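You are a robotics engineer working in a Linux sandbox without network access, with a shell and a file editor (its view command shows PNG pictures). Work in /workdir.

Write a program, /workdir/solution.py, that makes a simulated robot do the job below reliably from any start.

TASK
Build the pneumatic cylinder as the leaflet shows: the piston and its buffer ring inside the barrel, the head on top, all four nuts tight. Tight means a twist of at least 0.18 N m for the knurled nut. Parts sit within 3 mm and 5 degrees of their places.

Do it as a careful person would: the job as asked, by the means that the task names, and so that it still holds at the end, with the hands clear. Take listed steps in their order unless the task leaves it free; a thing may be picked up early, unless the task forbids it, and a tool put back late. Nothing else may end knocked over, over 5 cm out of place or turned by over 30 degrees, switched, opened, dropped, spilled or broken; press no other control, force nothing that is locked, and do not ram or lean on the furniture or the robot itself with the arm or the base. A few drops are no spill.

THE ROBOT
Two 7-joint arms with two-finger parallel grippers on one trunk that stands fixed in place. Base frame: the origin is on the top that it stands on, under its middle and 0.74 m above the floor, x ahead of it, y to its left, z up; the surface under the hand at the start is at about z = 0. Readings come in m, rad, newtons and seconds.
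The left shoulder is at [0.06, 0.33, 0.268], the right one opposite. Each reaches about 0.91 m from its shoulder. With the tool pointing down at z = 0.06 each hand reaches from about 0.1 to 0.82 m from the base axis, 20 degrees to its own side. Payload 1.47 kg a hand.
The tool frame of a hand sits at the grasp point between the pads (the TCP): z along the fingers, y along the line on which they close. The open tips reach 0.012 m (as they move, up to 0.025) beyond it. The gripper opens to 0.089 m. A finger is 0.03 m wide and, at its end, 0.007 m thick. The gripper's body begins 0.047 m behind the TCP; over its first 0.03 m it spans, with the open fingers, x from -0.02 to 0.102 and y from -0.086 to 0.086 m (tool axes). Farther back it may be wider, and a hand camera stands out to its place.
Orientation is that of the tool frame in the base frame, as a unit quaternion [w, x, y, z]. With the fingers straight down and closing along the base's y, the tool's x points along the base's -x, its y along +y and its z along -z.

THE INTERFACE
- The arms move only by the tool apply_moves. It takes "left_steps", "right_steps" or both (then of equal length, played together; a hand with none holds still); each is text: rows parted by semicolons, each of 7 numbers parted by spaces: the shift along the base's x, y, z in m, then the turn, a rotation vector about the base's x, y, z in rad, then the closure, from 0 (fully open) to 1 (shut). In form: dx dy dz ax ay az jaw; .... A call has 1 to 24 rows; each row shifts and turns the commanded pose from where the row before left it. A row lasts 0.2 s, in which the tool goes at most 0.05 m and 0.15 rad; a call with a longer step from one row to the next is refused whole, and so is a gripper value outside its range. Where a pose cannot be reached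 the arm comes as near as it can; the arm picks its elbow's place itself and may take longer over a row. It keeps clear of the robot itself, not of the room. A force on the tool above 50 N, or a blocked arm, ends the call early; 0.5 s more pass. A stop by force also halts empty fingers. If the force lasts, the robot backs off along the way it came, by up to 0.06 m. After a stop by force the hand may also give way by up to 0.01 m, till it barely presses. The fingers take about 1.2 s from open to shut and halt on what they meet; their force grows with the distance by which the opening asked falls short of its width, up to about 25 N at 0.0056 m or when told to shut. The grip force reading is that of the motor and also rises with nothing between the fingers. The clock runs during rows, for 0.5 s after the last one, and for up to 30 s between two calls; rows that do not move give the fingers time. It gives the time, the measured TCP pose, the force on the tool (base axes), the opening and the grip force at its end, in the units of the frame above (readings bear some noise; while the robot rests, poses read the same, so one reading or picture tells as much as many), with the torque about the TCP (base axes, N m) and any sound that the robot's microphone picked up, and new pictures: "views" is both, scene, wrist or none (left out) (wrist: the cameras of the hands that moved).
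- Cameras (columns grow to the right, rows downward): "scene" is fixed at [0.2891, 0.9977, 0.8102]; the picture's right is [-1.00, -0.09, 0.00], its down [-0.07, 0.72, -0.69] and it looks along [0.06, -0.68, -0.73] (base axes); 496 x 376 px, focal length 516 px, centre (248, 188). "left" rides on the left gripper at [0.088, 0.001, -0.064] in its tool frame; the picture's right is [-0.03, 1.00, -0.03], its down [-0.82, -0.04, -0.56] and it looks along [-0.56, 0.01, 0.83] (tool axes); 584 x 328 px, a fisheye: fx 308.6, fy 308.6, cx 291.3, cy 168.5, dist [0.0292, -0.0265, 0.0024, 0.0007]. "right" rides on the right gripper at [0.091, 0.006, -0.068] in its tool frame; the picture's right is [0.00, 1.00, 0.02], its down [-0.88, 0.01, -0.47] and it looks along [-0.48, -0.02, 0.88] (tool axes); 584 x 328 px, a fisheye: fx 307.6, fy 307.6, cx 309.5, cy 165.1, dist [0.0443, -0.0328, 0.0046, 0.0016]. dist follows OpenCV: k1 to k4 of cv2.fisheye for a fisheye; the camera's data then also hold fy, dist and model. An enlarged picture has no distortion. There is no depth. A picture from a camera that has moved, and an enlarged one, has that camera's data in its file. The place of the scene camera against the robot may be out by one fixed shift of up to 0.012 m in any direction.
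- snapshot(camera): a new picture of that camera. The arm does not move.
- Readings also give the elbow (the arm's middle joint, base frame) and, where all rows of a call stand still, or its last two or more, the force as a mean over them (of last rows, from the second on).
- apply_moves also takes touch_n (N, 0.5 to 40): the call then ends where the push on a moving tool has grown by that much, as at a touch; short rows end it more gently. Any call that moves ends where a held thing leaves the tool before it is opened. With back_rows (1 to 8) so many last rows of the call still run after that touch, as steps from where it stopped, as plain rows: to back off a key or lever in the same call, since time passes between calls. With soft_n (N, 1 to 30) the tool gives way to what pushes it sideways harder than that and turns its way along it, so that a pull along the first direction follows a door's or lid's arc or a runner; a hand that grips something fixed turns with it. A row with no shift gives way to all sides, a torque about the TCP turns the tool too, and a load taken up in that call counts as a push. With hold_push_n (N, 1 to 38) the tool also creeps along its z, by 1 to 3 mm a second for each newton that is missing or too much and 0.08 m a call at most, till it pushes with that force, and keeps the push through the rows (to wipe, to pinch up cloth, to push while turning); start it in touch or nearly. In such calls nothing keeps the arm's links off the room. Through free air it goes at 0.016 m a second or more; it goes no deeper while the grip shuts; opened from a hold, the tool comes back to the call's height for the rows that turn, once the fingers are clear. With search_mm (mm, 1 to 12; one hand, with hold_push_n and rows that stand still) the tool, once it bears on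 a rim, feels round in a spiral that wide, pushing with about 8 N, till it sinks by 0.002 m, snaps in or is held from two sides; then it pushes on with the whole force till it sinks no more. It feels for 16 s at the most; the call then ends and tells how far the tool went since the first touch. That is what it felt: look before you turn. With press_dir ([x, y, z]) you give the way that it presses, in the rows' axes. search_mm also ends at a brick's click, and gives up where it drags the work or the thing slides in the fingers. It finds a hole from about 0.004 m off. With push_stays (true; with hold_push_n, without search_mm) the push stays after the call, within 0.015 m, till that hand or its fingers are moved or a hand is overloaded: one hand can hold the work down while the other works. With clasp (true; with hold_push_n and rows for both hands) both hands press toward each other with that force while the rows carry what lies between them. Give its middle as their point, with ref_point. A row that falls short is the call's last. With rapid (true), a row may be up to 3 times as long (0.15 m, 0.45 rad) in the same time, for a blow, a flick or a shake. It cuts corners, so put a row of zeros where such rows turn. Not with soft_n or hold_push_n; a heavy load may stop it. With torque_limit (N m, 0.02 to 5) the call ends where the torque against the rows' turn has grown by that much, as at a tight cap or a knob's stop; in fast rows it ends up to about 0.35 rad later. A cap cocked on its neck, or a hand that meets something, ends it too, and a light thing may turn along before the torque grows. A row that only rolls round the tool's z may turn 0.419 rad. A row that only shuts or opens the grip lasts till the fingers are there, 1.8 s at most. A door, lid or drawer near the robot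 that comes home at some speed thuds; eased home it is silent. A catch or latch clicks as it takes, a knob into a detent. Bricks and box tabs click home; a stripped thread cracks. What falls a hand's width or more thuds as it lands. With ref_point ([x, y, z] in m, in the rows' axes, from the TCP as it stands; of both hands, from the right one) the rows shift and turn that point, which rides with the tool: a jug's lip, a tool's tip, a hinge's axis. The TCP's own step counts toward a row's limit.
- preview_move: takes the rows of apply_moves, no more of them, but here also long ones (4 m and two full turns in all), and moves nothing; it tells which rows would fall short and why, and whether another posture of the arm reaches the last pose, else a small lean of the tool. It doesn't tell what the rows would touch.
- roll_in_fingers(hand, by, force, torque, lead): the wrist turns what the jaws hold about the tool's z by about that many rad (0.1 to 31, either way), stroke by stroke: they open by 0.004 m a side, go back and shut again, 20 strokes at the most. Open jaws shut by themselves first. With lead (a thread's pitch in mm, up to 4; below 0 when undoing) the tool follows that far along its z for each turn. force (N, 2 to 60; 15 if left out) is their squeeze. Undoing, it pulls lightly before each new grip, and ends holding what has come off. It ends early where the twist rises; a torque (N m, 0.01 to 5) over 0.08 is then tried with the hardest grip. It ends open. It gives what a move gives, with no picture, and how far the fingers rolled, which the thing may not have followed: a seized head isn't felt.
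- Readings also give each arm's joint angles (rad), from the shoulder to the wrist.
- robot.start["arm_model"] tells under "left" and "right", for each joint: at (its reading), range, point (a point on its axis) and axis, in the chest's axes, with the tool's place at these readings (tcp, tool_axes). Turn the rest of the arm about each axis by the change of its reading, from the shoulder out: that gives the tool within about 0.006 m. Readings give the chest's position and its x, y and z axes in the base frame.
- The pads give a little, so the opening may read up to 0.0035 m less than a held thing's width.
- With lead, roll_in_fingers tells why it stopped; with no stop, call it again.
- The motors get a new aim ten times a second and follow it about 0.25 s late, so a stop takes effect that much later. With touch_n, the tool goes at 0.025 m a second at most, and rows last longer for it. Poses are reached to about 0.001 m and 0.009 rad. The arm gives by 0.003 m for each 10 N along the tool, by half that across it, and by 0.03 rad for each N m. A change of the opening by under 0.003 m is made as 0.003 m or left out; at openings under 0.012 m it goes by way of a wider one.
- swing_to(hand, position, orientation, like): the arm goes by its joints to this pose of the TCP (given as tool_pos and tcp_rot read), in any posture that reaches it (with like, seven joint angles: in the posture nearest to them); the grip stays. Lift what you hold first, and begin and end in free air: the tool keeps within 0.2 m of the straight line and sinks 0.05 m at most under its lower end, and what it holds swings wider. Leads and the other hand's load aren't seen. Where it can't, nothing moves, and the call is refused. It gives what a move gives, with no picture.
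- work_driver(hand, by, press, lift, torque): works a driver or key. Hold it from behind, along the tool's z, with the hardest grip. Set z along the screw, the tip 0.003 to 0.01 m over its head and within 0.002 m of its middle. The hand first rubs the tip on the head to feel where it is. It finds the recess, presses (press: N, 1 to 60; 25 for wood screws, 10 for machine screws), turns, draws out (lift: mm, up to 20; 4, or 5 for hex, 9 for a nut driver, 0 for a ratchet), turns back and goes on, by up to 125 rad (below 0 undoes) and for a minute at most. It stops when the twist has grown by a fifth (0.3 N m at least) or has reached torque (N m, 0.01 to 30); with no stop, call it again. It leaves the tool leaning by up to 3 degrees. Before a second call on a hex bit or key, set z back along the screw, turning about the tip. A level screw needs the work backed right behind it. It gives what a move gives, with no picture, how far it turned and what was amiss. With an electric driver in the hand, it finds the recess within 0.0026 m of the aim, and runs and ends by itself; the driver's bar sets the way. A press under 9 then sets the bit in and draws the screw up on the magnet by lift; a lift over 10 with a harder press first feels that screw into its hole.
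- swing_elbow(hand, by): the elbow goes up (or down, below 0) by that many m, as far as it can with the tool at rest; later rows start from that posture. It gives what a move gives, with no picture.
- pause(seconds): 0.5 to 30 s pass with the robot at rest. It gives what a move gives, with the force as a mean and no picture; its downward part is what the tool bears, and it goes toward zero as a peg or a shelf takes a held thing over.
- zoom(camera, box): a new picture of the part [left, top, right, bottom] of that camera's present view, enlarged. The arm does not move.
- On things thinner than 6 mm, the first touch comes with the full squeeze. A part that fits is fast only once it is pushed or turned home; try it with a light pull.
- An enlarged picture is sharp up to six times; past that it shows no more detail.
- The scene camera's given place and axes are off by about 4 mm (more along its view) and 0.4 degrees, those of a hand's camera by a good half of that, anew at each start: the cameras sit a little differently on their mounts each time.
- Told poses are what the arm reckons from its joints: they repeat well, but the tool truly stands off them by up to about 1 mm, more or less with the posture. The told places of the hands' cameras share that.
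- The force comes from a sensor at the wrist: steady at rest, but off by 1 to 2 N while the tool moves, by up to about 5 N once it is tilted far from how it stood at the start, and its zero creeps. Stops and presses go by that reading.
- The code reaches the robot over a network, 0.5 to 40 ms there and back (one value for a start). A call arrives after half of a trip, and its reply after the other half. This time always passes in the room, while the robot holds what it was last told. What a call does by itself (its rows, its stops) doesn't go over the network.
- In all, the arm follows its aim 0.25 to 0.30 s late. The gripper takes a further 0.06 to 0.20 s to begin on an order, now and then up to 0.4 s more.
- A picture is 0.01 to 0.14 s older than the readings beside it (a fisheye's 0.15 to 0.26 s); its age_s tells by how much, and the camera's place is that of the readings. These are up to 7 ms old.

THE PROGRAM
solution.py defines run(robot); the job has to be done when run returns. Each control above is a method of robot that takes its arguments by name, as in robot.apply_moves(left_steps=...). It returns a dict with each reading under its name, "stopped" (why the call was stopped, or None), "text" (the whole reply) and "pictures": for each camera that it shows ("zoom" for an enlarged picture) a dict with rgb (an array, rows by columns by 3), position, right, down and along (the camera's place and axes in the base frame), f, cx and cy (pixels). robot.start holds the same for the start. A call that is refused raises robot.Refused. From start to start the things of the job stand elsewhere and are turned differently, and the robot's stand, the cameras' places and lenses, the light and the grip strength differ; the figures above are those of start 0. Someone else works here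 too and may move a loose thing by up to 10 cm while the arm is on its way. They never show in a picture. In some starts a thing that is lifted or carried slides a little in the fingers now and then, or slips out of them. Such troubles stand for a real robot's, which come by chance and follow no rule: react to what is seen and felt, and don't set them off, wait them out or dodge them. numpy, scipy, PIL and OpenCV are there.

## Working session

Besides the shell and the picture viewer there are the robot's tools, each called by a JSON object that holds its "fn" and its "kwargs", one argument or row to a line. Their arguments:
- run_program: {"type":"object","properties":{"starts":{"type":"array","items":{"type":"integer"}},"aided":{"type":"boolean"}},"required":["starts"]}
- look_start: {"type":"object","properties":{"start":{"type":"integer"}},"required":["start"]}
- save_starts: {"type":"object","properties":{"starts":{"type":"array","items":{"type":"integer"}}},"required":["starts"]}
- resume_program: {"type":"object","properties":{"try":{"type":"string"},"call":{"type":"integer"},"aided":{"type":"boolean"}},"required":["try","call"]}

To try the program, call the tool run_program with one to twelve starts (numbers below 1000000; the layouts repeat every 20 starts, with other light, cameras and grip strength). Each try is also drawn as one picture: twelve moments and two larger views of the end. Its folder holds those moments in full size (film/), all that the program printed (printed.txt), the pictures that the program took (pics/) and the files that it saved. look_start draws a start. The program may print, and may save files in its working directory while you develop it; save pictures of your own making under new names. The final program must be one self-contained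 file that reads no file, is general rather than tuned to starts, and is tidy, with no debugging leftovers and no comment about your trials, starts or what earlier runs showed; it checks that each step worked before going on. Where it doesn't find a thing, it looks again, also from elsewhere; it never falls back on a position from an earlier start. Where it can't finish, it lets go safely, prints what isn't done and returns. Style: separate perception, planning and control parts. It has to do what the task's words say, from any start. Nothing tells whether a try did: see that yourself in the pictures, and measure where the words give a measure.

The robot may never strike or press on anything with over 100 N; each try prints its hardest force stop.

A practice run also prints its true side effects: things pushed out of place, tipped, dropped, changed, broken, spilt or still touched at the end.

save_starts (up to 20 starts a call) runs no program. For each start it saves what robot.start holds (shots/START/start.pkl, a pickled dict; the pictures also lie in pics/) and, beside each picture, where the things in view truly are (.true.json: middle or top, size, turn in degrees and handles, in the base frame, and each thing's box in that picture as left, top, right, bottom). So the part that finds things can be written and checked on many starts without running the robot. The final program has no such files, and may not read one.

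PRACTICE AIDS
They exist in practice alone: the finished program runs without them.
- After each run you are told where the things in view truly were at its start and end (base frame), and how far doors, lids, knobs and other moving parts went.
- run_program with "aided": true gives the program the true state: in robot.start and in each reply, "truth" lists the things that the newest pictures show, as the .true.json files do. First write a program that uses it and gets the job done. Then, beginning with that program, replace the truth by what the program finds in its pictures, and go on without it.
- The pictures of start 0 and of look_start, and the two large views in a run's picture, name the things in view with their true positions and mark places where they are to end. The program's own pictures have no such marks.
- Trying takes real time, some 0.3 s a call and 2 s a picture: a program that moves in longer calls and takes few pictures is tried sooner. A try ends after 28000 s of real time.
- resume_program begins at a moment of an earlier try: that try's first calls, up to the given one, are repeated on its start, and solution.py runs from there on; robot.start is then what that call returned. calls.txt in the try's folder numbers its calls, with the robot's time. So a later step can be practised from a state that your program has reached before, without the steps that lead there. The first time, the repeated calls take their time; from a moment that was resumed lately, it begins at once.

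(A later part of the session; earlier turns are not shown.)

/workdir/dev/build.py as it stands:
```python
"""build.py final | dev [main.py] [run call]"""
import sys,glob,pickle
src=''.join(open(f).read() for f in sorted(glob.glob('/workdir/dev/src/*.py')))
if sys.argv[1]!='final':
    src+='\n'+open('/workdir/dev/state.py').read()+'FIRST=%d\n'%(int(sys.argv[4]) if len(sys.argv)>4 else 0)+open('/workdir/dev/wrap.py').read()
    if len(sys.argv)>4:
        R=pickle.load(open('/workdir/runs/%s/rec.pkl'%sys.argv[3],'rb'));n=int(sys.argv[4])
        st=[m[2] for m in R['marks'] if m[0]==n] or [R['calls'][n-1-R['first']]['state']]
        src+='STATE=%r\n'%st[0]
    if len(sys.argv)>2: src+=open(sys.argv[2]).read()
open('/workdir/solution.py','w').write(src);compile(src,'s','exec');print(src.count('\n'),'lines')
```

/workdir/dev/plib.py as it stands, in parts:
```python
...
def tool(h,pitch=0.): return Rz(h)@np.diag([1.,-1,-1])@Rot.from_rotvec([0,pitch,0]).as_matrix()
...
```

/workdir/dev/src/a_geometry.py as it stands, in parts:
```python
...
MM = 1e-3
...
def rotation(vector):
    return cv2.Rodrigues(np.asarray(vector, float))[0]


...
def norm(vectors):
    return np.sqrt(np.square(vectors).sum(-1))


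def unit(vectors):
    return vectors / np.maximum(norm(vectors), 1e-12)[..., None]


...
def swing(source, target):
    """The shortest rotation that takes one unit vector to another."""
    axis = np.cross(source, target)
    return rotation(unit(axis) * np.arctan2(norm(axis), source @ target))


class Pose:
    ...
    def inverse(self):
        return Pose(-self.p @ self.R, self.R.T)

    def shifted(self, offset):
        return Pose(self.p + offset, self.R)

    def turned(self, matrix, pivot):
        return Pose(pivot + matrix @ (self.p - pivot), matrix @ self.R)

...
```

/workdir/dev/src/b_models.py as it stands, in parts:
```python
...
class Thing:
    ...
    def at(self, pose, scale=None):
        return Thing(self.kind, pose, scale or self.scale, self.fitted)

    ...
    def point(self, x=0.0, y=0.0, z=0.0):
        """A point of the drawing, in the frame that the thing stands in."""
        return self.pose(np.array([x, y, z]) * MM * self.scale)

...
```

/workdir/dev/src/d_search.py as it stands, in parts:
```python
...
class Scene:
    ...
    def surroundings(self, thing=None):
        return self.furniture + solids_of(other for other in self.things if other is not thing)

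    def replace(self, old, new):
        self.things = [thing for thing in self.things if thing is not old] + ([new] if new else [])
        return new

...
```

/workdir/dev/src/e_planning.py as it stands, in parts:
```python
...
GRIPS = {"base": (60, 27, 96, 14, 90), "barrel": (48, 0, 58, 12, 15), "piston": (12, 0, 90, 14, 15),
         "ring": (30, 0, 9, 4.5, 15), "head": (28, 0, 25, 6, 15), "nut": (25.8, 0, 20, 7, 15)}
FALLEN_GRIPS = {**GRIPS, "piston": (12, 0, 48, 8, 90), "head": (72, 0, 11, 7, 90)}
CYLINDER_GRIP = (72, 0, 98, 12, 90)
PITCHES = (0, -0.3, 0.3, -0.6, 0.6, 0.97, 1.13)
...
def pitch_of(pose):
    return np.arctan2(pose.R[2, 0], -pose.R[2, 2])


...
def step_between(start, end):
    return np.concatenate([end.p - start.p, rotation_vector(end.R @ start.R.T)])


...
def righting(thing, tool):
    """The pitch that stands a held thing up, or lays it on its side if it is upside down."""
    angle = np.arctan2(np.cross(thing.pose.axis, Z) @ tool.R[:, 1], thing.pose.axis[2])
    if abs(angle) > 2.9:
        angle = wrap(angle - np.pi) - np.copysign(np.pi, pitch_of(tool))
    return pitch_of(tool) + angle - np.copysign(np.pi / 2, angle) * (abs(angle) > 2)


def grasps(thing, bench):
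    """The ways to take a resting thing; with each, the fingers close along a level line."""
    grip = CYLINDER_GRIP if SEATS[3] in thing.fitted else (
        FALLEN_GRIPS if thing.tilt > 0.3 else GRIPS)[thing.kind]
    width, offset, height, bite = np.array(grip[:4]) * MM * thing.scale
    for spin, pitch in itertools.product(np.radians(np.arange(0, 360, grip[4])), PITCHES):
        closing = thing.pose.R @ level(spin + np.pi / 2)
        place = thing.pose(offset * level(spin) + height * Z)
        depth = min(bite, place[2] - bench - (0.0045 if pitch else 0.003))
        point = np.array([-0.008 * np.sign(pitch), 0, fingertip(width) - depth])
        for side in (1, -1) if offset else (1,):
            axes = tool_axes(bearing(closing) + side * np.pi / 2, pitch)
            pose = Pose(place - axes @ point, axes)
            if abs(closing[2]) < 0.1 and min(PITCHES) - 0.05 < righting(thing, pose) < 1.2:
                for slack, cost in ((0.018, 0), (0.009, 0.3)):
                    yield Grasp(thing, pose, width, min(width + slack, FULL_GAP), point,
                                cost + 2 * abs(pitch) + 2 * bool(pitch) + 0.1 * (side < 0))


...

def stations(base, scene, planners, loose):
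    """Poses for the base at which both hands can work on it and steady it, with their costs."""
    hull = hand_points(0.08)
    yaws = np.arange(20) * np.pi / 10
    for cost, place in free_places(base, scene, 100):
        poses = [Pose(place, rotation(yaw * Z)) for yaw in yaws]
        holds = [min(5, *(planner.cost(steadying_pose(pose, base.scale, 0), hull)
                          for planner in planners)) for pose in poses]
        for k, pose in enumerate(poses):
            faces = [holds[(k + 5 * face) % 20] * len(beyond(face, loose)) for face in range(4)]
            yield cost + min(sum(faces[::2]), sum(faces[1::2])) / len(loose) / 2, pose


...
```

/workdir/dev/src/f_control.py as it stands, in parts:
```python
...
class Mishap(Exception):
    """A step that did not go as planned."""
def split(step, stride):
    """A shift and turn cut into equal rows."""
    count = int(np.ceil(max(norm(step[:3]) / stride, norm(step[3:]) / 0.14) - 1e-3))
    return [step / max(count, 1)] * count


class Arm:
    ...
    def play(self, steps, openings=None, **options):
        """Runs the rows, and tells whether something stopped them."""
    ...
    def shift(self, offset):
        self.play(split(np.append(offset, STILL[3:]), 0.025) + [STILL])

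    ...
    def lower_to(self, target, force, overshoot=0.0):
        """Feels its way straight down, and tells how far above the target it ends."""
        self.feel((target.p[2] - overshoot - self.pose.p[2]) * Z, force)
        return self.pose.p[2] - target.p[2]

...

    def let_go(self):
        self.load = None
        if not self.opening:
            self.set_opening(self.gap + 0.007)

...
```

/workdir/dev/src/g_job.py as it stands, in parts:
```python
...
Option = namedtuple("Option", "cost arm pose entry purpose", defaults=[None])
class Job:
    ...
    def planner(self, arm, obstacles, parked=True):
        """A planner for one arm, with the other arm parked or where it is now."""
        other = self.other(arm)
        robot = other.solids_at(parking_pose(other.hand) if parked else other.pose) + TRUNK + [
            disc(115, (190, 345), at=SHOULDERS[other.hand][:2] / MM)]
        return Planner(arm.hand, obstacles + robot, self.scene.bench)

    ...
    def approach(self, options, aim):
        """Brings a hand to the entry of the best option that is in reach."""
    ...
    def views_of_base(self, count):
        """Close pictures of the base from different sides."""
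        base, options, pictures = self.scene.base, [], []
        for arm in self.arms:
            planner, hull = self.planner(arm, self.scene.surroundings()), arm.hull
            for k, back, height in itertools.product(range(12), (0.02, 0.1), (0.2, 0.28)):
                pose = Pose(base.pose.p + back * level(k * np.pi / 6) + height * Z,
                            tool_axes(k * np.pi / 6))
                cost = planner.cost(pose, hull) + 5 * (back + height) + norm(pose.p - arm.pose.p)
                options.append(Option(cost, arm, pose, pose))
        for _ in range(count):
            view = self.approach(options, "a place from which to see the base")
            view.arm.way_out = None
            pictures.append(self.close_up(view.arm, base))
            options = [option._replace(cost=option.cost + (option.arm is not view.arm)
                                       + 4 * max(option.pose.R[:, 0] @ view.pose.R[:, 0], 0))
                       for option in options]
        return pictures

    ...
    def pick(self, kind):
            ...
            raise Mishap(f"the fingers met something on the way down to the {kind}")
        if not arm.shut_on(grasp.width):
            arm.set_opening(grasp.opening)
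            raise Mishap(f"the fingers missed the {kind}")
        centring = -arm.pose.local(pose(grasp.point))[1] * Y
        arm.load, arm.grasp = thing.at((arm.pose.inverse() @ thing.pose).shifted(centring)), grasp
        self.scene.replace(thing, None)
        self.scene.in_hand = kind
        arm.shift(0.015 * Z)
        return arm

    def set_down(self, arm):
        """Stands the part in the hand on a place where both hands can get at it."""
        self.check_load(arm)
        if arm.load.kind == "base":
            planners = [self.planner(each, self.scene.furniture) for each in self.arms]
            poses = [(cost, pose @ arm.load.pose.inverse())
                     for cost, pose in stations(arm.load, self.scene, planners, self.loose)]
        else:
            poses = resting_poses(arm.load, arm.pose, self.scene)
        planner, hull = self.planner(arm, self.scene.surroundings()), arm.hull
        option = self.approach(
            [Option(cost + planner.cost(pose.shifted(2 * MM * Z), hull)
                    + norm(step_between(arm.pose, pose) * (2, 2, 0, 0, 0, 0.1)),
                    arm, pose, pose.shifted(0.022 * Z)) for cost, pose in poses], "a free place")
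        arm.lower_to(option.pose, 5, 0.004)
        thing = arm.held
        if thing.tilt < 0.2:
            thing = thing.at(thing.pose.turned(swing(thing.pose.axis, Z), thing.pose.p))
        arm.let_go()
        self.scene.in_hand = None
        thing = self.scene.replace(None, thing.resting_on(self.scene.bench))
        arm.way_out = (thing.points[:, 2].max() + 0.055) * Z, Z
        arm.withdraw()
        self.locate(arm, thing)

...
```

{"fn": "run_program", "kwargs": {
  "starts": [0,18],
  "aided": true
}}

```text
start 0: the program ran to its end; ended at 146 s after 91 calls; force stops 0; side effects: none; picture: runs/015_start0/film.png
truly, at the start (base frame, m): cylinder base middle [0.409, 0.527, 0.052], turned 110.0 degrees; cylinder barrel middle [0.58, 0.563, 0.033], turned -157.0 degrees; piston middle [0.32, 0.137, 0.049], turned -151.0 degrees; buffer ring middle [0.331, 0.249, 0.006], turned 23.0 degrees; cylinder head middle [0.498, 0.405, 0.015], turned -58.0 degrees; knurled nut middle [0.32, 0.334, 0.012], turned -43.0 degrees; knurled nut middle [0.262, 0.362, 0.012], turned 73.0 degrees; knurled nut middle [0.167, 0.083, 0.012], turned -68.0 degrees; knurled nut middle [0.125, -0.062, 0.012], turned -69.0 degrees; cylinder leaflet middle [0.562, 0.077, 0.137], turned -136.0 degrees
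truly, at the end (base frame, m): cylinder base middle [0.235, -0.034, 0.053], turned 0.0 degrees; cylinder barrel middle [0.235, -0.025, 0.054], turned 172.0 degrees; piston middle [0.235, -0.025, 0.076], turned -122.0 degrees; buffer ring middle [0.331, 0.249, 0.006], turned 23.0 degrees; cylinder head middle [0.498, 0.405, 0.015], turned -58.0 degrees; knurled nut middle [0.32, 0.334, 0.012], turned -43.0 degrees; knurled nut middle [0.262, 0.362, 0.012], turned 73.0 degrees; knurled nut middle [0.167, 0.083, 0.012], turned -68.0 degrees; knurled nut middle [0.125, -0.062, 0.012], turned -69.0 degrees; cylinder leaflet middle [0.562, 0.077, 0.137], turned -136.0 degrees
Trying again: the base is not where it was.

start 18: the program ran to its end; ended at 139 s after 90 calls; force stops 0; side effects: none; picture: runs/015_start18/film.png
truly, at the start (base frame, m): cylinder base middle [0.305, 0.21, 0.055], turned -130.0 degrees; cylinder barrel middle [0.446, 0.352, 0.035], turned -150.0 degrees; piston middle [0.144, 0.218, 0.052], turned -1.0 degrees; buffer ring middle [0.267, 0.329, 0.007], turned 109.0 degrees; cylinder head middle [0.502, 0.286, 0.015], turned -25.0 degrees; knurled nut middle [0.43, 0.155, 0.012], turned -53.0 degrees; knurled nut middle [0.212, 0.109, 0.012], turned -113.0 degrees; knurled nut middle [0.207, -0.008, 0.012], turned -156.0 degrees; knurled nut middle [0.293, 0.094, 0.012], turned -112.0 degrees; cylinder leaflet middle [0.561, 0.075, 0.132], turned -134.0 degrees
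truly, at the end (base frame, m): cylinder base middle [0.305, 0.21, 0.055], turned -130.0 degrees; cylinder barrel middle [0.312, 0.204, 0.057], turned 169.0 degrees; piston middle [0.313, 0.205, 0.08], turned 48.0 degrees; buffer ring middle [0.267, 0.329, 0.007], turned 109.0 degrees; cylinder head middle [0.502, 0.286, 0.015], turned -25.0 degrees; knurled nut middle [0.43, 0.155, 0.012], turned -53.0 degrees; knurled nut middle [0.212, 0.109, 0.012], turned -113.0 degrees; knurled nut middle [0.207, -0.008, 0.012], turned -156.0 degrees; knurled nut middle [0.293, 0.094, 0.012], turned -112.0 degrees; cylinder leaflet middle [0.561, 0.075, 0.132], turned -134.0 degrees
```

```bash
cd /workdir && cut -c1-200 runs/015_start0/log.txt; python - <<'E'
import json,glob
for f in glob.glob('/workdir/shots/18/pics/*scene.true.json')+glob.glob('/workdir/shots/38/pics/*scene.true.json'):
    print(f,[(t['name'][-6:],t['centre'][:2]) for t in json.load(open(f))['things']])
E
```

```text
0 0 > gauge
0 0 > survey
2 6    mv l 24 d -45.8 12.8 98.6 -> 349.3 516.8 419.9 h0.521 p0.289 j7 -0.01 F 0.1 -0.1 0.2 T -0.02 g 89.0  
3 8    mv l 6 d -9.2 2.6 0.0 -> 339.3 519.4 419.7 h0.004 p0.348 j7 -0.54 F 0.0 0.0 0.3 T -0.01 g 89.0  
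5 14    mv r 24 d -26.9 -316.7 96.1 -> 362.6 -265.5 419.4 h1.391 p0.198 j7 -1.19 F -0.1 -0.2 -0.3 T 0.0 g 89.0  
6 18    mv r 18 d -21.6 -253.3 0.0 -> 341.9 -518.7 420.4 h-0.002 p0.348 j7 -0.48 F 0.2 0.3 0.0 T -0.01 g 89.0  
7 18   mounting q 0.93
8 18   mounting q 0.94
12 22    mv l 15 d 80.6 -299.3 0.3 -> 420.0 220.3 420.7 h-0.001 p0.497 j7 0.13 F 0.1 0.0 0.3 T -0.01 g 89.0  
14 26    mv r 15 d 78.1 298.6 -0.5 -> 419.8 -220.3 419.1 h-0.000 p0.504 j7 0.20 F 0.4 0.0 0.0 T 0.0 g 89.0  
18 29    mv l 9 d -120.0 -70.3 -0.8 -> 300.1 149.5 419.8 h0.002 p0.156 j7 0.30 F 0.1 0.0 0.3 T 0.0 g 89.0  
20 32    mv r 9 d -119.9 70.4 0.9 -> 299.4 -149.9 420.5 h0.002 p0.150 j7 0.37 F 0.1 0.2 0.2 T 0.0 g 89.0  
22 32   recognise base[497.5 404.9 -5.1 y121.9 t0.0] score 0.40
22 32   recognise base[400.7 524.0 0.2 y110.0 t0.0] score 0.78
22 32   gauge True bench -0.3 scale 0.9445 base[400.7 524.1 -0.3 y110.1 t0.0]
22 32   recognise head[497.5 404.8 -0.5 y31.9 t0.0] score 0.82
22 32   recognise piston[319.4 137.9 0.4 y0.6 t0.0] score 0.70
22 32   recognise piston[-160.1 375.1 -0.3 y0.0 t0.0] score 0.01
22 32   recognise ring[330.3 250.1 -0.4 y0.1 t0.0] score 0.87
22 32   recognise nut[166.6 83.8 -0.0 y0.1 t0.0] score 0.85
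22 32   recognise nut[124.4 -61.2 -0.2 y0.1 t0.0] score 0.82
22 32   recognise nut[319.2 334.6 -0.1 y0.0 t0.0] score 0.82
22 32   recognise nut[261.1 362.5 0.0 y-0.0 t0.0] score 0.84
22 32   recognise nut[756.5 870.9 6.8 y-50.9 t70.2] score 0.44
22 32   recognise nut[817.1 829.9 11.9 y82.5 t90.2] score 0.51
22 32   recognise nut[-14.5 -297.6 11.9 y-108.2 t90.2] score 0.43
22 32   recognise barrel[580.3 563.8 -0.3 y0.1 t0.0] score 0.78
24 41    mv r 17 d -39.4 -370.1 -0.5 -> 260.0 -520.0 419.6 h0.002 p0.450 j7 -0.50 F 0.2 0.4 -0.1 T -0.02 g 89.0  
26 46    mv l 21 d 110.5 357.2 -220.1 -> 410.7 506.9 200.1 h-1.047 p-0.003 j7 -1.46 F -0.1 -0.2 0.3 T 0.0 g 89.0  
26 46   approach a place from which to see the base: left cost 1.53 pitch 0.00
29 52    mv l 24 d -18.3 31.7 -0.4 -> 393.1 537.4 198.9 h1.829 p0.002 j7 1.28 F 0.1 0.0 0.4 T 0.0 g 89.0  
30 53    mv l 4 d -1.7 2.9 0.0 -> 391.8 540.6 199.5 h2.090 p0.002 j7 1.53 F -0.2 0.3 0.1 T 0.01 g 89.0  
30 53   approach a place from which to see the base: left cost 1.56 pitch 0.00
33 58    mv l 17 d 26.2 -6.5 0.2 -> 418.4 534.7 199.2 h0.524 p-0.006 j7 0.03 F -0.2 -0.1 0.2 T 0.01 g 89.0  
33 58   approach a place from which to see the base: left cost 1.56 pitch 0.00
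34 58   gauge True bench 0.4 scale 0.9454 base[401.1 523.6 0.4 y110.1 t0.0]
34 58 > station_base
35 59    mv l 1 d 0.0 0.0 0.0 -> 418.3 534.7 199.2 h0.526 p-0.006 j7 0.03 F 0.1 0.3 0.2 T 0.0 g 74.9  
37 62    mv l 7 d -41.2 -19.9 -38.6 -> 375.8 514.9 160.3 h0.350 p0.004 j7 -0.16 F -0.1 0.1 0.2 T 0.0 g 74.9  
37 62   approach the base: left cost 0.15 pitch 0.00
38 62   confirm base[400.1 523.4 -0.6 y110.1 t0.0] moved -1.0 -0.2 -1.0 score 0.83
41 66    mv l 17 d 0.0 0.0 -61.9 touch_n=5 -> 376.2 514.8 98.3 h0.350 p0.004 j7 -0.17 F -0.2 0.3 0.4 T 0.0 g 74.9  
42 68    mv l 1 d 0.0 0.0 0.0 -> 376.0 514.5 98.3 h0.350 p0.004 j7 -0.17 F -1.4 -0.4 2.8 T 0.06 g 56.3  
43 69    mv l 2 d 0.0 0.0 15.0 -> 376.7 514.2 113.3 h0.350 p0.001 j7 -0.16 F 0.1 0.3 -4.2 T 0.0 g 56.3  
43 69 > set_down
44 69   locate_held base slid [-22.   -0.1   3.3] turn [  0.1 -15.9   0.3] q 0.82
46 79    mv l 24 d -6.5 -328.2 105.7 -> 370.1 186.3 218.8 h-0.765 p0.166 j7 -0.50 F -0.2 0.1 -4.3 T 0.01 g 56.3  
47 83    mv l 18 d -135.2 -199.4 -99.3 -> 234.1 -12.6 119.3 h-1.565 p0.285 j7 -0.92 F -0.2 0.3 -4.3 T 0.03 g 56.3  
47 83   approach a free place: left cost 2.04 pitch 0.28
48 84    mv l 9 d 0.0 0.0 -25.6 touch_n=5 -> 234.5 -12.5 109.4 h-1.565 p0.282 j7 -0.93 F 0.0 0.4 -3.6 T 0.02 g 56.3 STOP stopped in row 4 (left hand): the force on the tool changed by as much as was a
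49 85    mv l 1 d 0.0 0.0 0.0 -> 234.9 -13.0 109.5 h-1.565 p0.285 j7 -0.93 F -0.3 0.5 0.2 T 0.03 g 63.4  
50 87    mv l 4 d 0.0 0.0 51.1 -> 235.0 -13.0 160.6 h-1.565 p0.285 j7 -0.88 F -0.1 0.3 0.2 T 0.03 g 63.4  
51 87   confirm base[234.7 -40.4 -0.2 y-0.1 t0.0] moved -0.2 3.9 -0.5 score 0.20
51 87 MISHAP the base is not where it was
51 87 > recover
53 87   recognise base[234.8 -25.2 0.3 y0.1 t0.0] score 0.84
53 87 > station_base
53 87 > fit 0
55 94    mv l 24 d 345.3 576.8 -39.0 -> 580.3 562.7 121.6 h-1.047 p0.001 j7 -1.60 F 0.1 0.2 0.2 T 0.0 g 63.4  
55 94   approach the barrel: left cost 0.68 pitch 0.00
56 94   confirm barrel[580.4 561.3 0.3 y0.0 t0.0] moved 0.1 -2.5 -0.1 score 0.75
59 95    mv l 1 d 0.0 -1.4 0.0 -> 580.4 562.2 121.4 h-1.047 p0.000 j7 -1.60 F 0.0 -0.1 0.1 T 0.0 g 63.4  
60 96    mv l 1 d 0.0 -0.9 0.0 -> 580.5 560.9 121.4 h-1.047 p0.000 j7 -1.60 F 0.1 0.1 0.2 T 0.01 g 63.4  
61 99    mv l 15 d 0.0 0.0 -54.3 touch_n=5 -> 580.6 561.0 68.0 h-1.047 p0.000 j7 -1.62 F -0.2 0.0 0.3 T 0.01 g 63.4  
62 101    mv l 1 d 0.0 0.0 0.0 -> 580.6 561.0 68.1 h-1.045 p0.000 j7 -1.62 F -0.1 0.2 0.4 T 0.0 g 44.8  
63 102    mv l 2 d 0.0 0.0 15.0 -> 580.1 560.8 82.5 h-1.047 p0.000 j7 -1.61 F -0.1 0.1 0.1 T -0.01 g 44.8  
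65 108    mv l 24 d -211.0 -358.3 104.4 -> 368.9 202.1 187.1 h-1.371 p0.000 j7 -0.97 F 0.2 0.2 -0.4 T 0.0 g 44.8  
66 112    mv l 17 d -134.3 -228.0 7.4 -> 234.8 -26.1 194.0 h-1.568 p0.000 j7 -0.54 F -0.2 0.2 -0.1 T 0.01 g 44.8  
66 112   approach the base: left cost 0.05 pitch 0.00
67 112   locate_held barrel slid [-2.1 -0.1  0.4] turn [ 0.1 -0.7  0.3] q 0.61
68 112   confirm base[234.6 -25.0 0.4 y0.0 t0.0] moved -0.2 0.3 0.2 score 0.84
69 113    mv l 1 d 0.0 0.0 -7.1 -> 234.5 -26.1 187.0 h-1.569 p0.013 j7 -0.55 F -0.3 0.2 -0.6 T 0.01 g 44.8  
70 119    mv l 24 d 0.0 0.0 -100.5 touch_n=7 -> 234.7 -26.4 89.1 h-1.569 p0.013 j7 -0.47 F -0.2 0.2 0.3 T 0.01 g 44.8 STOP stopped in row 24 (left hand): the force on the tool changed by as much as wa
71 120    mv l 1 d 0.0 0.0 0.0 -> 234.7 -26.4 89.0 h-1.569 p0.013 j7 -0.47 F -0.3 0.0 0.3 T 0.01 g 51.8  
72 122    mv l 6 d 0.0 0.0 105.3 -> 234.8 -26.2 194.8 h-1.569 p0.013 j7 -0.55 F 0.2 -0.1 0.0 T 0.01 g 51.8  
73 122   confirm base[234.8 -25.7 1.1 y0.1 t0.0] moved 0.1 -0.7 0.7 score 0.83
73 122 > fit 1
74 123    mv l 1 d 0.0 0.0 0.0 -> 234.8 -26.1 194.5 h-1.569 p0.013 j7 -0.55 F 0.2 0.3 0.0 T 0.01 g 29.1  
76 127    mv l 12 d 85.7 164.0 -40.4 -> 320.1 138.1 153.9 h-2.083 p-0.001 j7 -1.46 F -0.1 0.0 -0.1 T 0.01 g 29.1  
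76 127   approach the piston: left cost 0.24 pitch 0.00
77 127   confirm piston[320.0 137.6 0.1 y0.6 t0.0] moved -0.5 -0.4 -0.6 score 0.74
80 131    mv l 16 d 0.0 0.0 -57.0 touch_n=5 -> 320.5 137.7 97.8 h-2.083 p-0.001 j7 -1.46 F -0.3 0.1 0.2 T 0.01 g 29.1  
81 132    mv l 1 d 0.0 0.0 0.0 -> 320.5 137.8 97.7 h-2.083 p-0.001 j7 -1.46 F 0.1 0.3 0.4 T 0.01 g 11.2  
82 133    mv l 2 d 0.0 0.0 15.0 -> 320.5 137.8 112.9 h-2.083 p-0.001 j7 -1.46 F -0.3 0.3 -1.7 T 0.01 g 11.2  
84 137    mv l 15 d -85.7 -163.0 112.0 -> 234.5 -25.5 224.4 h-1.571 p-0.001 j7 -0.55 F 0.2 0.1 -1.8 T 0.01 g 11.2  
84 137   approach the base: left cost 0.05 pitch -0.00
85 137   locate_held piston slid [-0.4 -0.2  0.3] turn [ 0.1 -0.   0. ] q 0.77
86 137   confirm base[234.7 -25.3 0.8 y0.0 t0.0] moved -0.0 0.3 -0.2 score 0.85
87 138    mv l 1 d 0.0 0.0 -7.4 -> 234.6 -24.9 217.1 h-1.571 p-0.001 j7 -0.55 F 0.0 0.3 -1.5 T 0.01 g 11.2  
88 143    mv l 23 d 0.0 0.0 -94.9 touch_n=7 -> 234.9 -25.9 124.9 h-1.571 p0.000 j7 -0.50 F -0.8 0.5 3.8 T 0.01 g 11.2  
89 145    mv l 1 d 0.0 0.0 0.0 -> 234.9 -25.9 125.0 h-1.571 p-0.004 j7 -0.50 F 0.0 0.2 0.5 T 0.01 g 17.6  
90 146    mv l 5 d 0.0 0.0 99.9 -> 234.9 -25.1 223.2 h-1.568 p-0.004 j7 -0.55 F -0.1 0.1 0.3 T 0.01 g 17.6  
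91 146   confirm base[234.7 -25.2 0.8 y0.1 t0.0] moved 0.0 0.2 -0.1 score 0.76
91 146 END cpu 21 real 193
/workdir/shots/18/pics/000_scene.true.json [('r base', [0.298, 0.281]), ('barrel', [0.392, 0.474]), ('piston', [0.184, 0.239]), ('r ring', [0.251, 0.415]), ('r head', [0.474, 0.311]), ('ed nut', [0.373, 0.169]), ('ed nut', [0.046, 0.215]), ('ed nut', [0.287, 0.123]), ('ed nut', [0.25, 0.197]), ('eaflet', [0.53, 0.105])]
/workdir/shots/38/pics/000_scene.true.json [('r base', [0.299, 0.281]), ('barrel', [0.392, 0.474]), ('piston', [0.184, 0.239]), ('r ring', [0.251, 0.415]), ('r head', [0.475, 0.311]), ('ed nut', [0.373, 0.169]), ('ed nut', [0.287, 0.123]), ('ed nut', [0.25, 0.197]), ('eaflet', [0.53, 0.105])]
```

View /workdir/runs/015_start18/film.png

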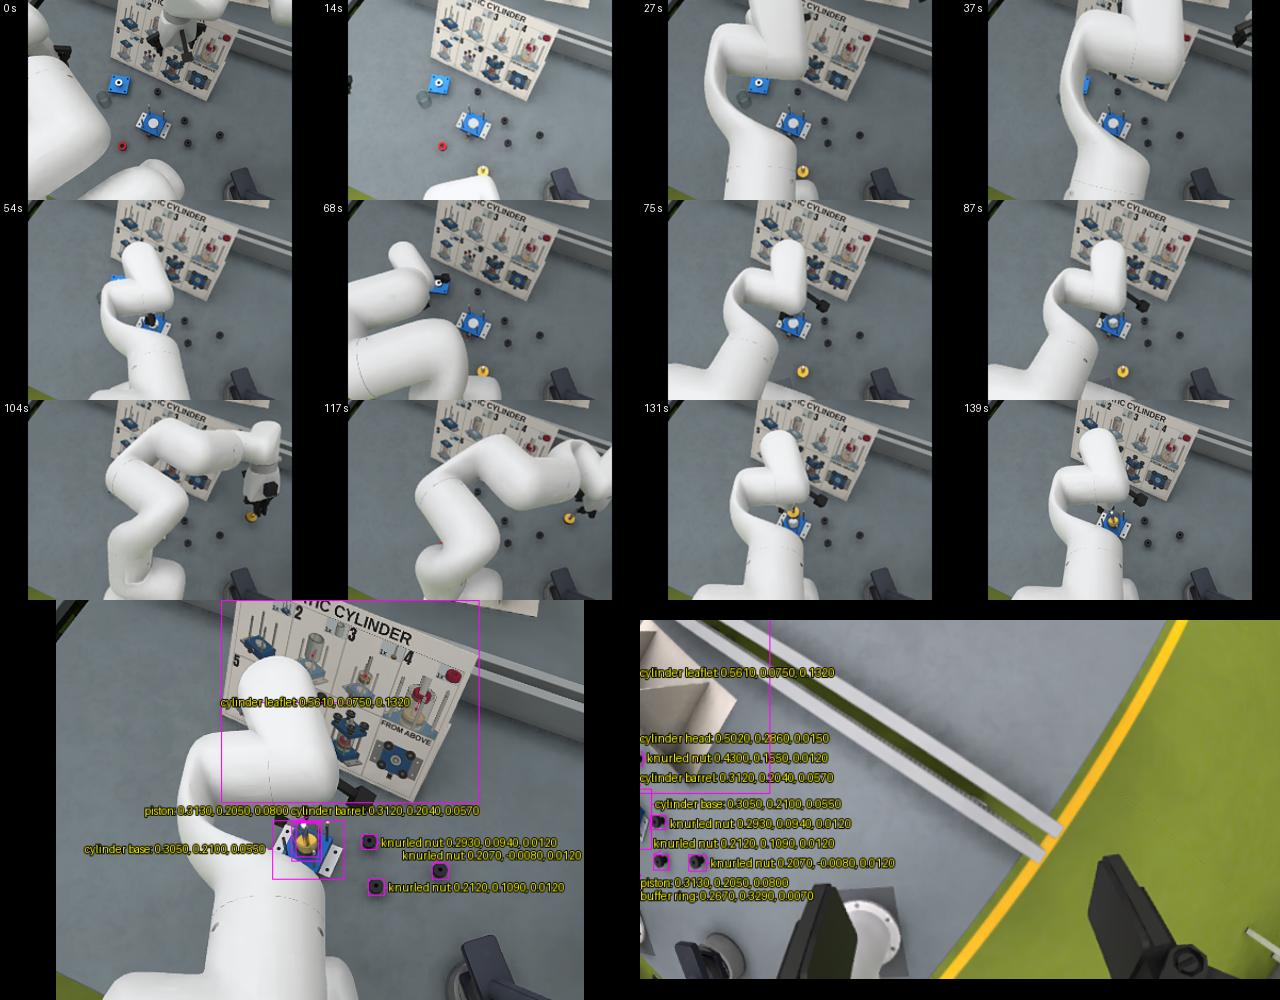

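```bash
cd /workdir && grep -v "   mv" runs/015_start18/log.txt | cut -c1-220 | tail -32; python - <<'E'
f='/workdir/dev/src/e_planning.py';s=open(f).read()
s=s.replace('''FALLEN_GRIPS = {**GRIPS, "piston": (12, 0, 48, 8, 90), "head": (72, 0, 11, 7, 90)}''','''FALLEN_GRIPS = {**GRIPS, "barrel": (48, 0, 38, 12, 15), "head": (72, 0, 11, 7, 90)}
# These parts are too heavy for the pads to keep them from swinging till they hang straight.
HEAVY = ("base", "piston")''')
s=s.replace('''            if abs(closing[2]) < 0.1 and min(PITCHES) - 0.05 < righting(thing, pose) < 1.2:''','''            if abs(closing[2]) < 0.1 and (thing.kind in HEAVY or -0.65 < righting(thing, pose) < 1.2):''')
s=s.replace('''def stations(''','''def touching_pose(pose, load, tool):
    """A resting pose, tipped about the load's lowest edge till a heavy load hangs as it does now."""
    if load.kind not in HEAVY:
        return pose
    edge = load.points[np.argmin(tool(load.points)[:, 2])]
    return pose.turned(rotation((pitch_of(tool) - pitch_of(pose)) * pose.R[:, 1]), pose(edge))


def stations(''')
open(f,'w').write(s)
f='/workdir/dev/src/f_control.py';s=open(f).read()
s=s.replace('''    def let_go(self):''','''    def lift(self):
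        """Lifts the load off the bench; a heavy one is first tipped till it hangs under the grip."""
        held, grip = self.held, self.pose(self.grasp.point)
        if held.kind in HEAVY:
            hanging = held.at(held.pose.turned(swing(unit(held.point(z=12) - grip), -Z), grip))
            edge = np.argmin(hanging.points[:, 2])
            self.load = hanging.at(self.pose.inverse() @ hanging.pose)
            self.shift(held.points[edge] - hanging.points[edge])
        self.shift(0.015 * Z)

    def let_go(self):''')
open(f,'w').write(s)
f='/workdir/dev/src/g_job.py';s=open(f).read()
s=s.replace('''        arm.shift(0.015 * Z)
        return arm''','''        arm.lift()
        return arm''')
a=s.index('''        planner, hull = self.planner(arm, self.scene.surroundings()), arm.hull
        option = self.approach(
            [Option(cost + planner.cost(pose.shifted(2''');b=s.index("        thing = arm.held\n")
s=s[:a]+'''        planner, hull, options = self.planner(arm, self.scene.surroundings()), arm.hull, []
        for cost, pose in poses:
            touch = touching_pose(pose, arm.load, arm.pose)
            cost += (planner.cost(pose.shifted(2 * MM * Z), hull)
                     + norm(step_between(arm.pose, pose) * (2, 2, 0, 0, 0, 0.1)))
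            options.append(Option(cost, arm, touch, touch.shifted(0.022 * Z), pose))
        _, _, touch, _, pose = self.approach(options, "a free place")
        if arm.lower_to(touch.shifted(3 * MM * Z), 5) > 0.012:
            raise Mishap(f"the {arm.load.kind} came down on something")
        arm.play(split(step_between(touch, pose), 0.005), touch_n=8)
        arm.lower_to(pose, 6, 0.003)
'''+s[b:]
open(f,'w').write(s)
E
cat > dev/m2.py <<'E'
PATIENCE=4
E
python dev/build.py dev dev/m2.py
```

```text
22 32   recognise nut[680.6 801.5 -0.7 y0.0 t0.0] score 0.38
22 32   recognise nut[711.6 775.8 -0.7 y0.0 t0.0] score 0.37
22 32   recognise nut[706.0 799.4 12.0 y-57.3 t90.0] score 0.42
22 32   recognise barrel[447.0 352.6 -0.5 y-0.1 t0.0] score 0.63
26 46   approach a place from which to see the base: left cost 1.32 pitch 0.00
29 50   approach a place from which to see the base: left cost 1.33 pitch 0.00
32 54   approach a place from which to see the base: left cost 1.36 pitch 0.00
33 54   gauge True bench -1.4 scale 1.0017 base[311.8 204.1 -1.4 y49.6 t0.0]
33 54 > station_base
33 54 > fit 0
37 64   approach the barrel: left cost 0.25 pitch 0.00
38 64   confirm barrel[446.2 351.8 -0.9 y0.1 t0.0] moved -0.8 -0.8 0.5 score 0.79
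46 75   approach the base: left cost 0.07 pitch 0.00
47 75   locate_held barrel slid [ 0.  -0.2 -0.4] turn [ 0.  -0.2  0. ] q 0.70
48 75   confirm base[311.9 203.9 -1.2 y49.5 t0.0] moved 0.1 -0.1 0.2 score 0.85
53 85   confirm base[311.5 204.0 -0.7 y49.5 t0.0] moved -0.5 0.1 0.5 score 0.84
53 85 > fit 1
56 91   approach the piston: left cost 3.42 pitch -0.60
57 91   confirm piston[143.7 218.6 -1.5 y0.1 t0.0] moved -1.0 0.6 -0.1 score 0.73
59 91   recheck CHANGED ring[268.5 331.8 -2.9 y-0.0 t0.0] moved 3.8 2.3 -0.5
63 98 > set_down
64 98   locate_held piston slid [-0.9  0.3  1.6] turn [ 0.  -1.9  0.4] q 0.70
66 104   approach a free place: left cost 1.03 pitch -0.57
70 109   confirm piston[236.0 -134.0 -1.8 y74.4 t0.0] moved 1.0 0.8 -0.4 score 0.75
70 109 > fit 1
73 116   approach the piston: left cost 0.11 pitch 0.00
74 116   confirm piston[236.8 -134.4 -1.6 y74.5 t0.0] moved 0.8 -0.4 0.2 score 0.74
82 129   approach the base: left cost 0.05 pitch 0.00
83 129   locate_held piston slid [-2.2  0.1  1.6] turn [-0.3 -3.6 -2.9] q 0.73
84 129   confirm base[311.7 203.6 -0.9 y49.4 t0.0] moved 0.2 -0.4 -0.2 score 0.85
90 139   confirm base[311.7 203.9 -1.0 y49.5 t0.0] moved -0.1 0.3 -0.1 score 0.73
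90 139 END cpu 16 real 171
1801 lines
```

{"fn": "run_program", "kwargs": {
  "starts": [4,9],
  "aided": true
}}

```text
start 4: the program ran to its end; ended at 101 s after 65 calls; force stops 0; side effects: ac base is still touched; picture: runs/016_start4/film.png
truly, at the start (base frame, m): cylinder base middle [0.134, -0.197, 0.046], turned -38.0 degrees; cylinder barrel middle [0.458, -0.365, 0.025], turned -141.0 degrees; piston middle [0.106, 0.112, 0.042], turned 29.0 degrees; buffer ring middle [0.321, 0.118, -0.002], turned -71.0 degrees; cylinder head middle [0.382, 0.208, 0.006], turned -58.0 degrees; knurled nut middle [0.347, -0.067, 0.003], turned 152.0 degrees; knurled nut middle [0.296, -0.321, 0.003], turned 5.0 degrees; knurled nut middle [0.308, -0.166, 0.003], turned -123.0 degrees; knurled nut middle [0.319, -0.236, 0.003], turned 50.0 degrees; cylinder leaflet middle [0.544, -0.058, 0.117], turned -94.0 degrees
truly, at the end (base frame, m): cylinder base middle [0.116, -0.219, 0.101], turned -39.0 degrees; cylinder barrel middle [0.458, -0.365, 0.025], turned -141.0 degrees; piston middle [0.106, 0.112, 0.042], turned 29.0 degrees; buffer ring middle [0.321, 0.118, -0.002], turned -71.0 degrees; cylinder head middle [0.382, 0.208, 0.006], turned -58.0 degrees; knurled nut middle [0.347, -0.067, 0.003], turned 152.0 degrees; knurled nut middle [0.296, -0.321, 0.003], turned 5.0 degrees; knurled nut middle [0.308, -0.166, 0.003], turned -123.0 degrees; knurled nut middle [0.319, -0.236, 0.003], turned 50.0 degrees; cylinder leaflet middle [0.544, -0.058, 0.117], turned -94.0 degrees
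Trying again: no hand can reach a free place.
Traceback (most recent call last):
  File "solution.py", line 1795, in run
    try: main(rec)
         ~~~~^^^^^
  File "solution.py", line 1800, in main
    def main(rec): _run(rec)
                   ~~~~^^^^^
  File "solution.py", line 1716, in run
    job.build()
    ~~~~~~~~~^^
  File "solution.py", line 1702, in build
    self.persist(self.station_base)
    ~~~~~~~~~~~~^^^^^^^^^^^^^^^^^^^
  File "solution.py", line 1693, in persist
    if step(*arguments):
       ~~~~^^^^^^^^^^^^
  File "solution.py", line 1781, in g
    try: return f(self,*a,**k)
                ~^^^^^^^^^^^^^
  File "solution.py", line 1568, in station_base
    if place_costs(base.pose.p, base, self.scene) > free_places(base, self.scene, 1)[0][0] + 1.5:
                   ^^^^^^^^^
AttributeError: 'NoneType' object has no attribute 'pose'

start 9: the program ran to its end; ended at 322 s after 213 calls; force stops 0; side effects: ac piston was dropped, not set down; picture: runs/016_start9/film.png
truly, at the start (base frame, m): cylinder base middle [0.214, 0.039, 0.05], turned 84.0 degrees; cylinder barrel middle [0.275, -0.426, 0.028], turned -6.0 degrees; piston middle [0.188, -0.056, 0.046], turned -153.0 degrees; buffer ring middle [0.318, 0.036, -0.001], turned -157.0 degrees; cylinder head middle [0.271, 0.284, 0.008], turned 40.0 degrees; knurled nut middle [0.322, -0.147, 0.004], turned 167.0 degrees; knurled nut middle [0.228, -0.222, 0.004], turned 141.0 degrees; knurled nut middle [0.262, -0.173, 0.004], turned 4.0 degrees; knurled nut middle [0.289, -0.106, 0.004], turned -2.0 degrees; cylinder leaflet middle [0.513, 0.023, 0.115], turned -87.0 degrees
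truly, at the end (base frame, m): cylinder base middle [0.194, 0.116, 0.05], turned -179.0 degrees; cylinder barrel middle [0.194, 0.123, 0.055], turned -71.0 degrees; piston middle [0.191, -0.025, 0.005], turned 169.0 degrees; buffer ring middle [0.318, 0.036, -0.001], turned -157.0 degrees; cylinder head middle [0.271, 0.284, 0.008], turned 40.0 degrees; knurled nut middle [0.322, -0.147, 0.004], turned 167.0 degrees; knurled nut middle [0.228, -0.222, 0.004], turned 141.0 degrees; knurled nut middle [0.262, -0.173, 0.004], turned 4.0 degrees; knurled nut middle [0.289, -0.106, 0.004], turned -2.0 degrees; cylinder leaflet middle [0.513, 0.023, 0.115], turned -87.0 degrees
Trying again: the piston slipped out of the fingers.
Trying again: the piston is nowhere to be seen.
Trying again: the piston is nowhere to be seen.
Trying again: the piston is nowhere to be seen.
Not finished: it failed too often.
```

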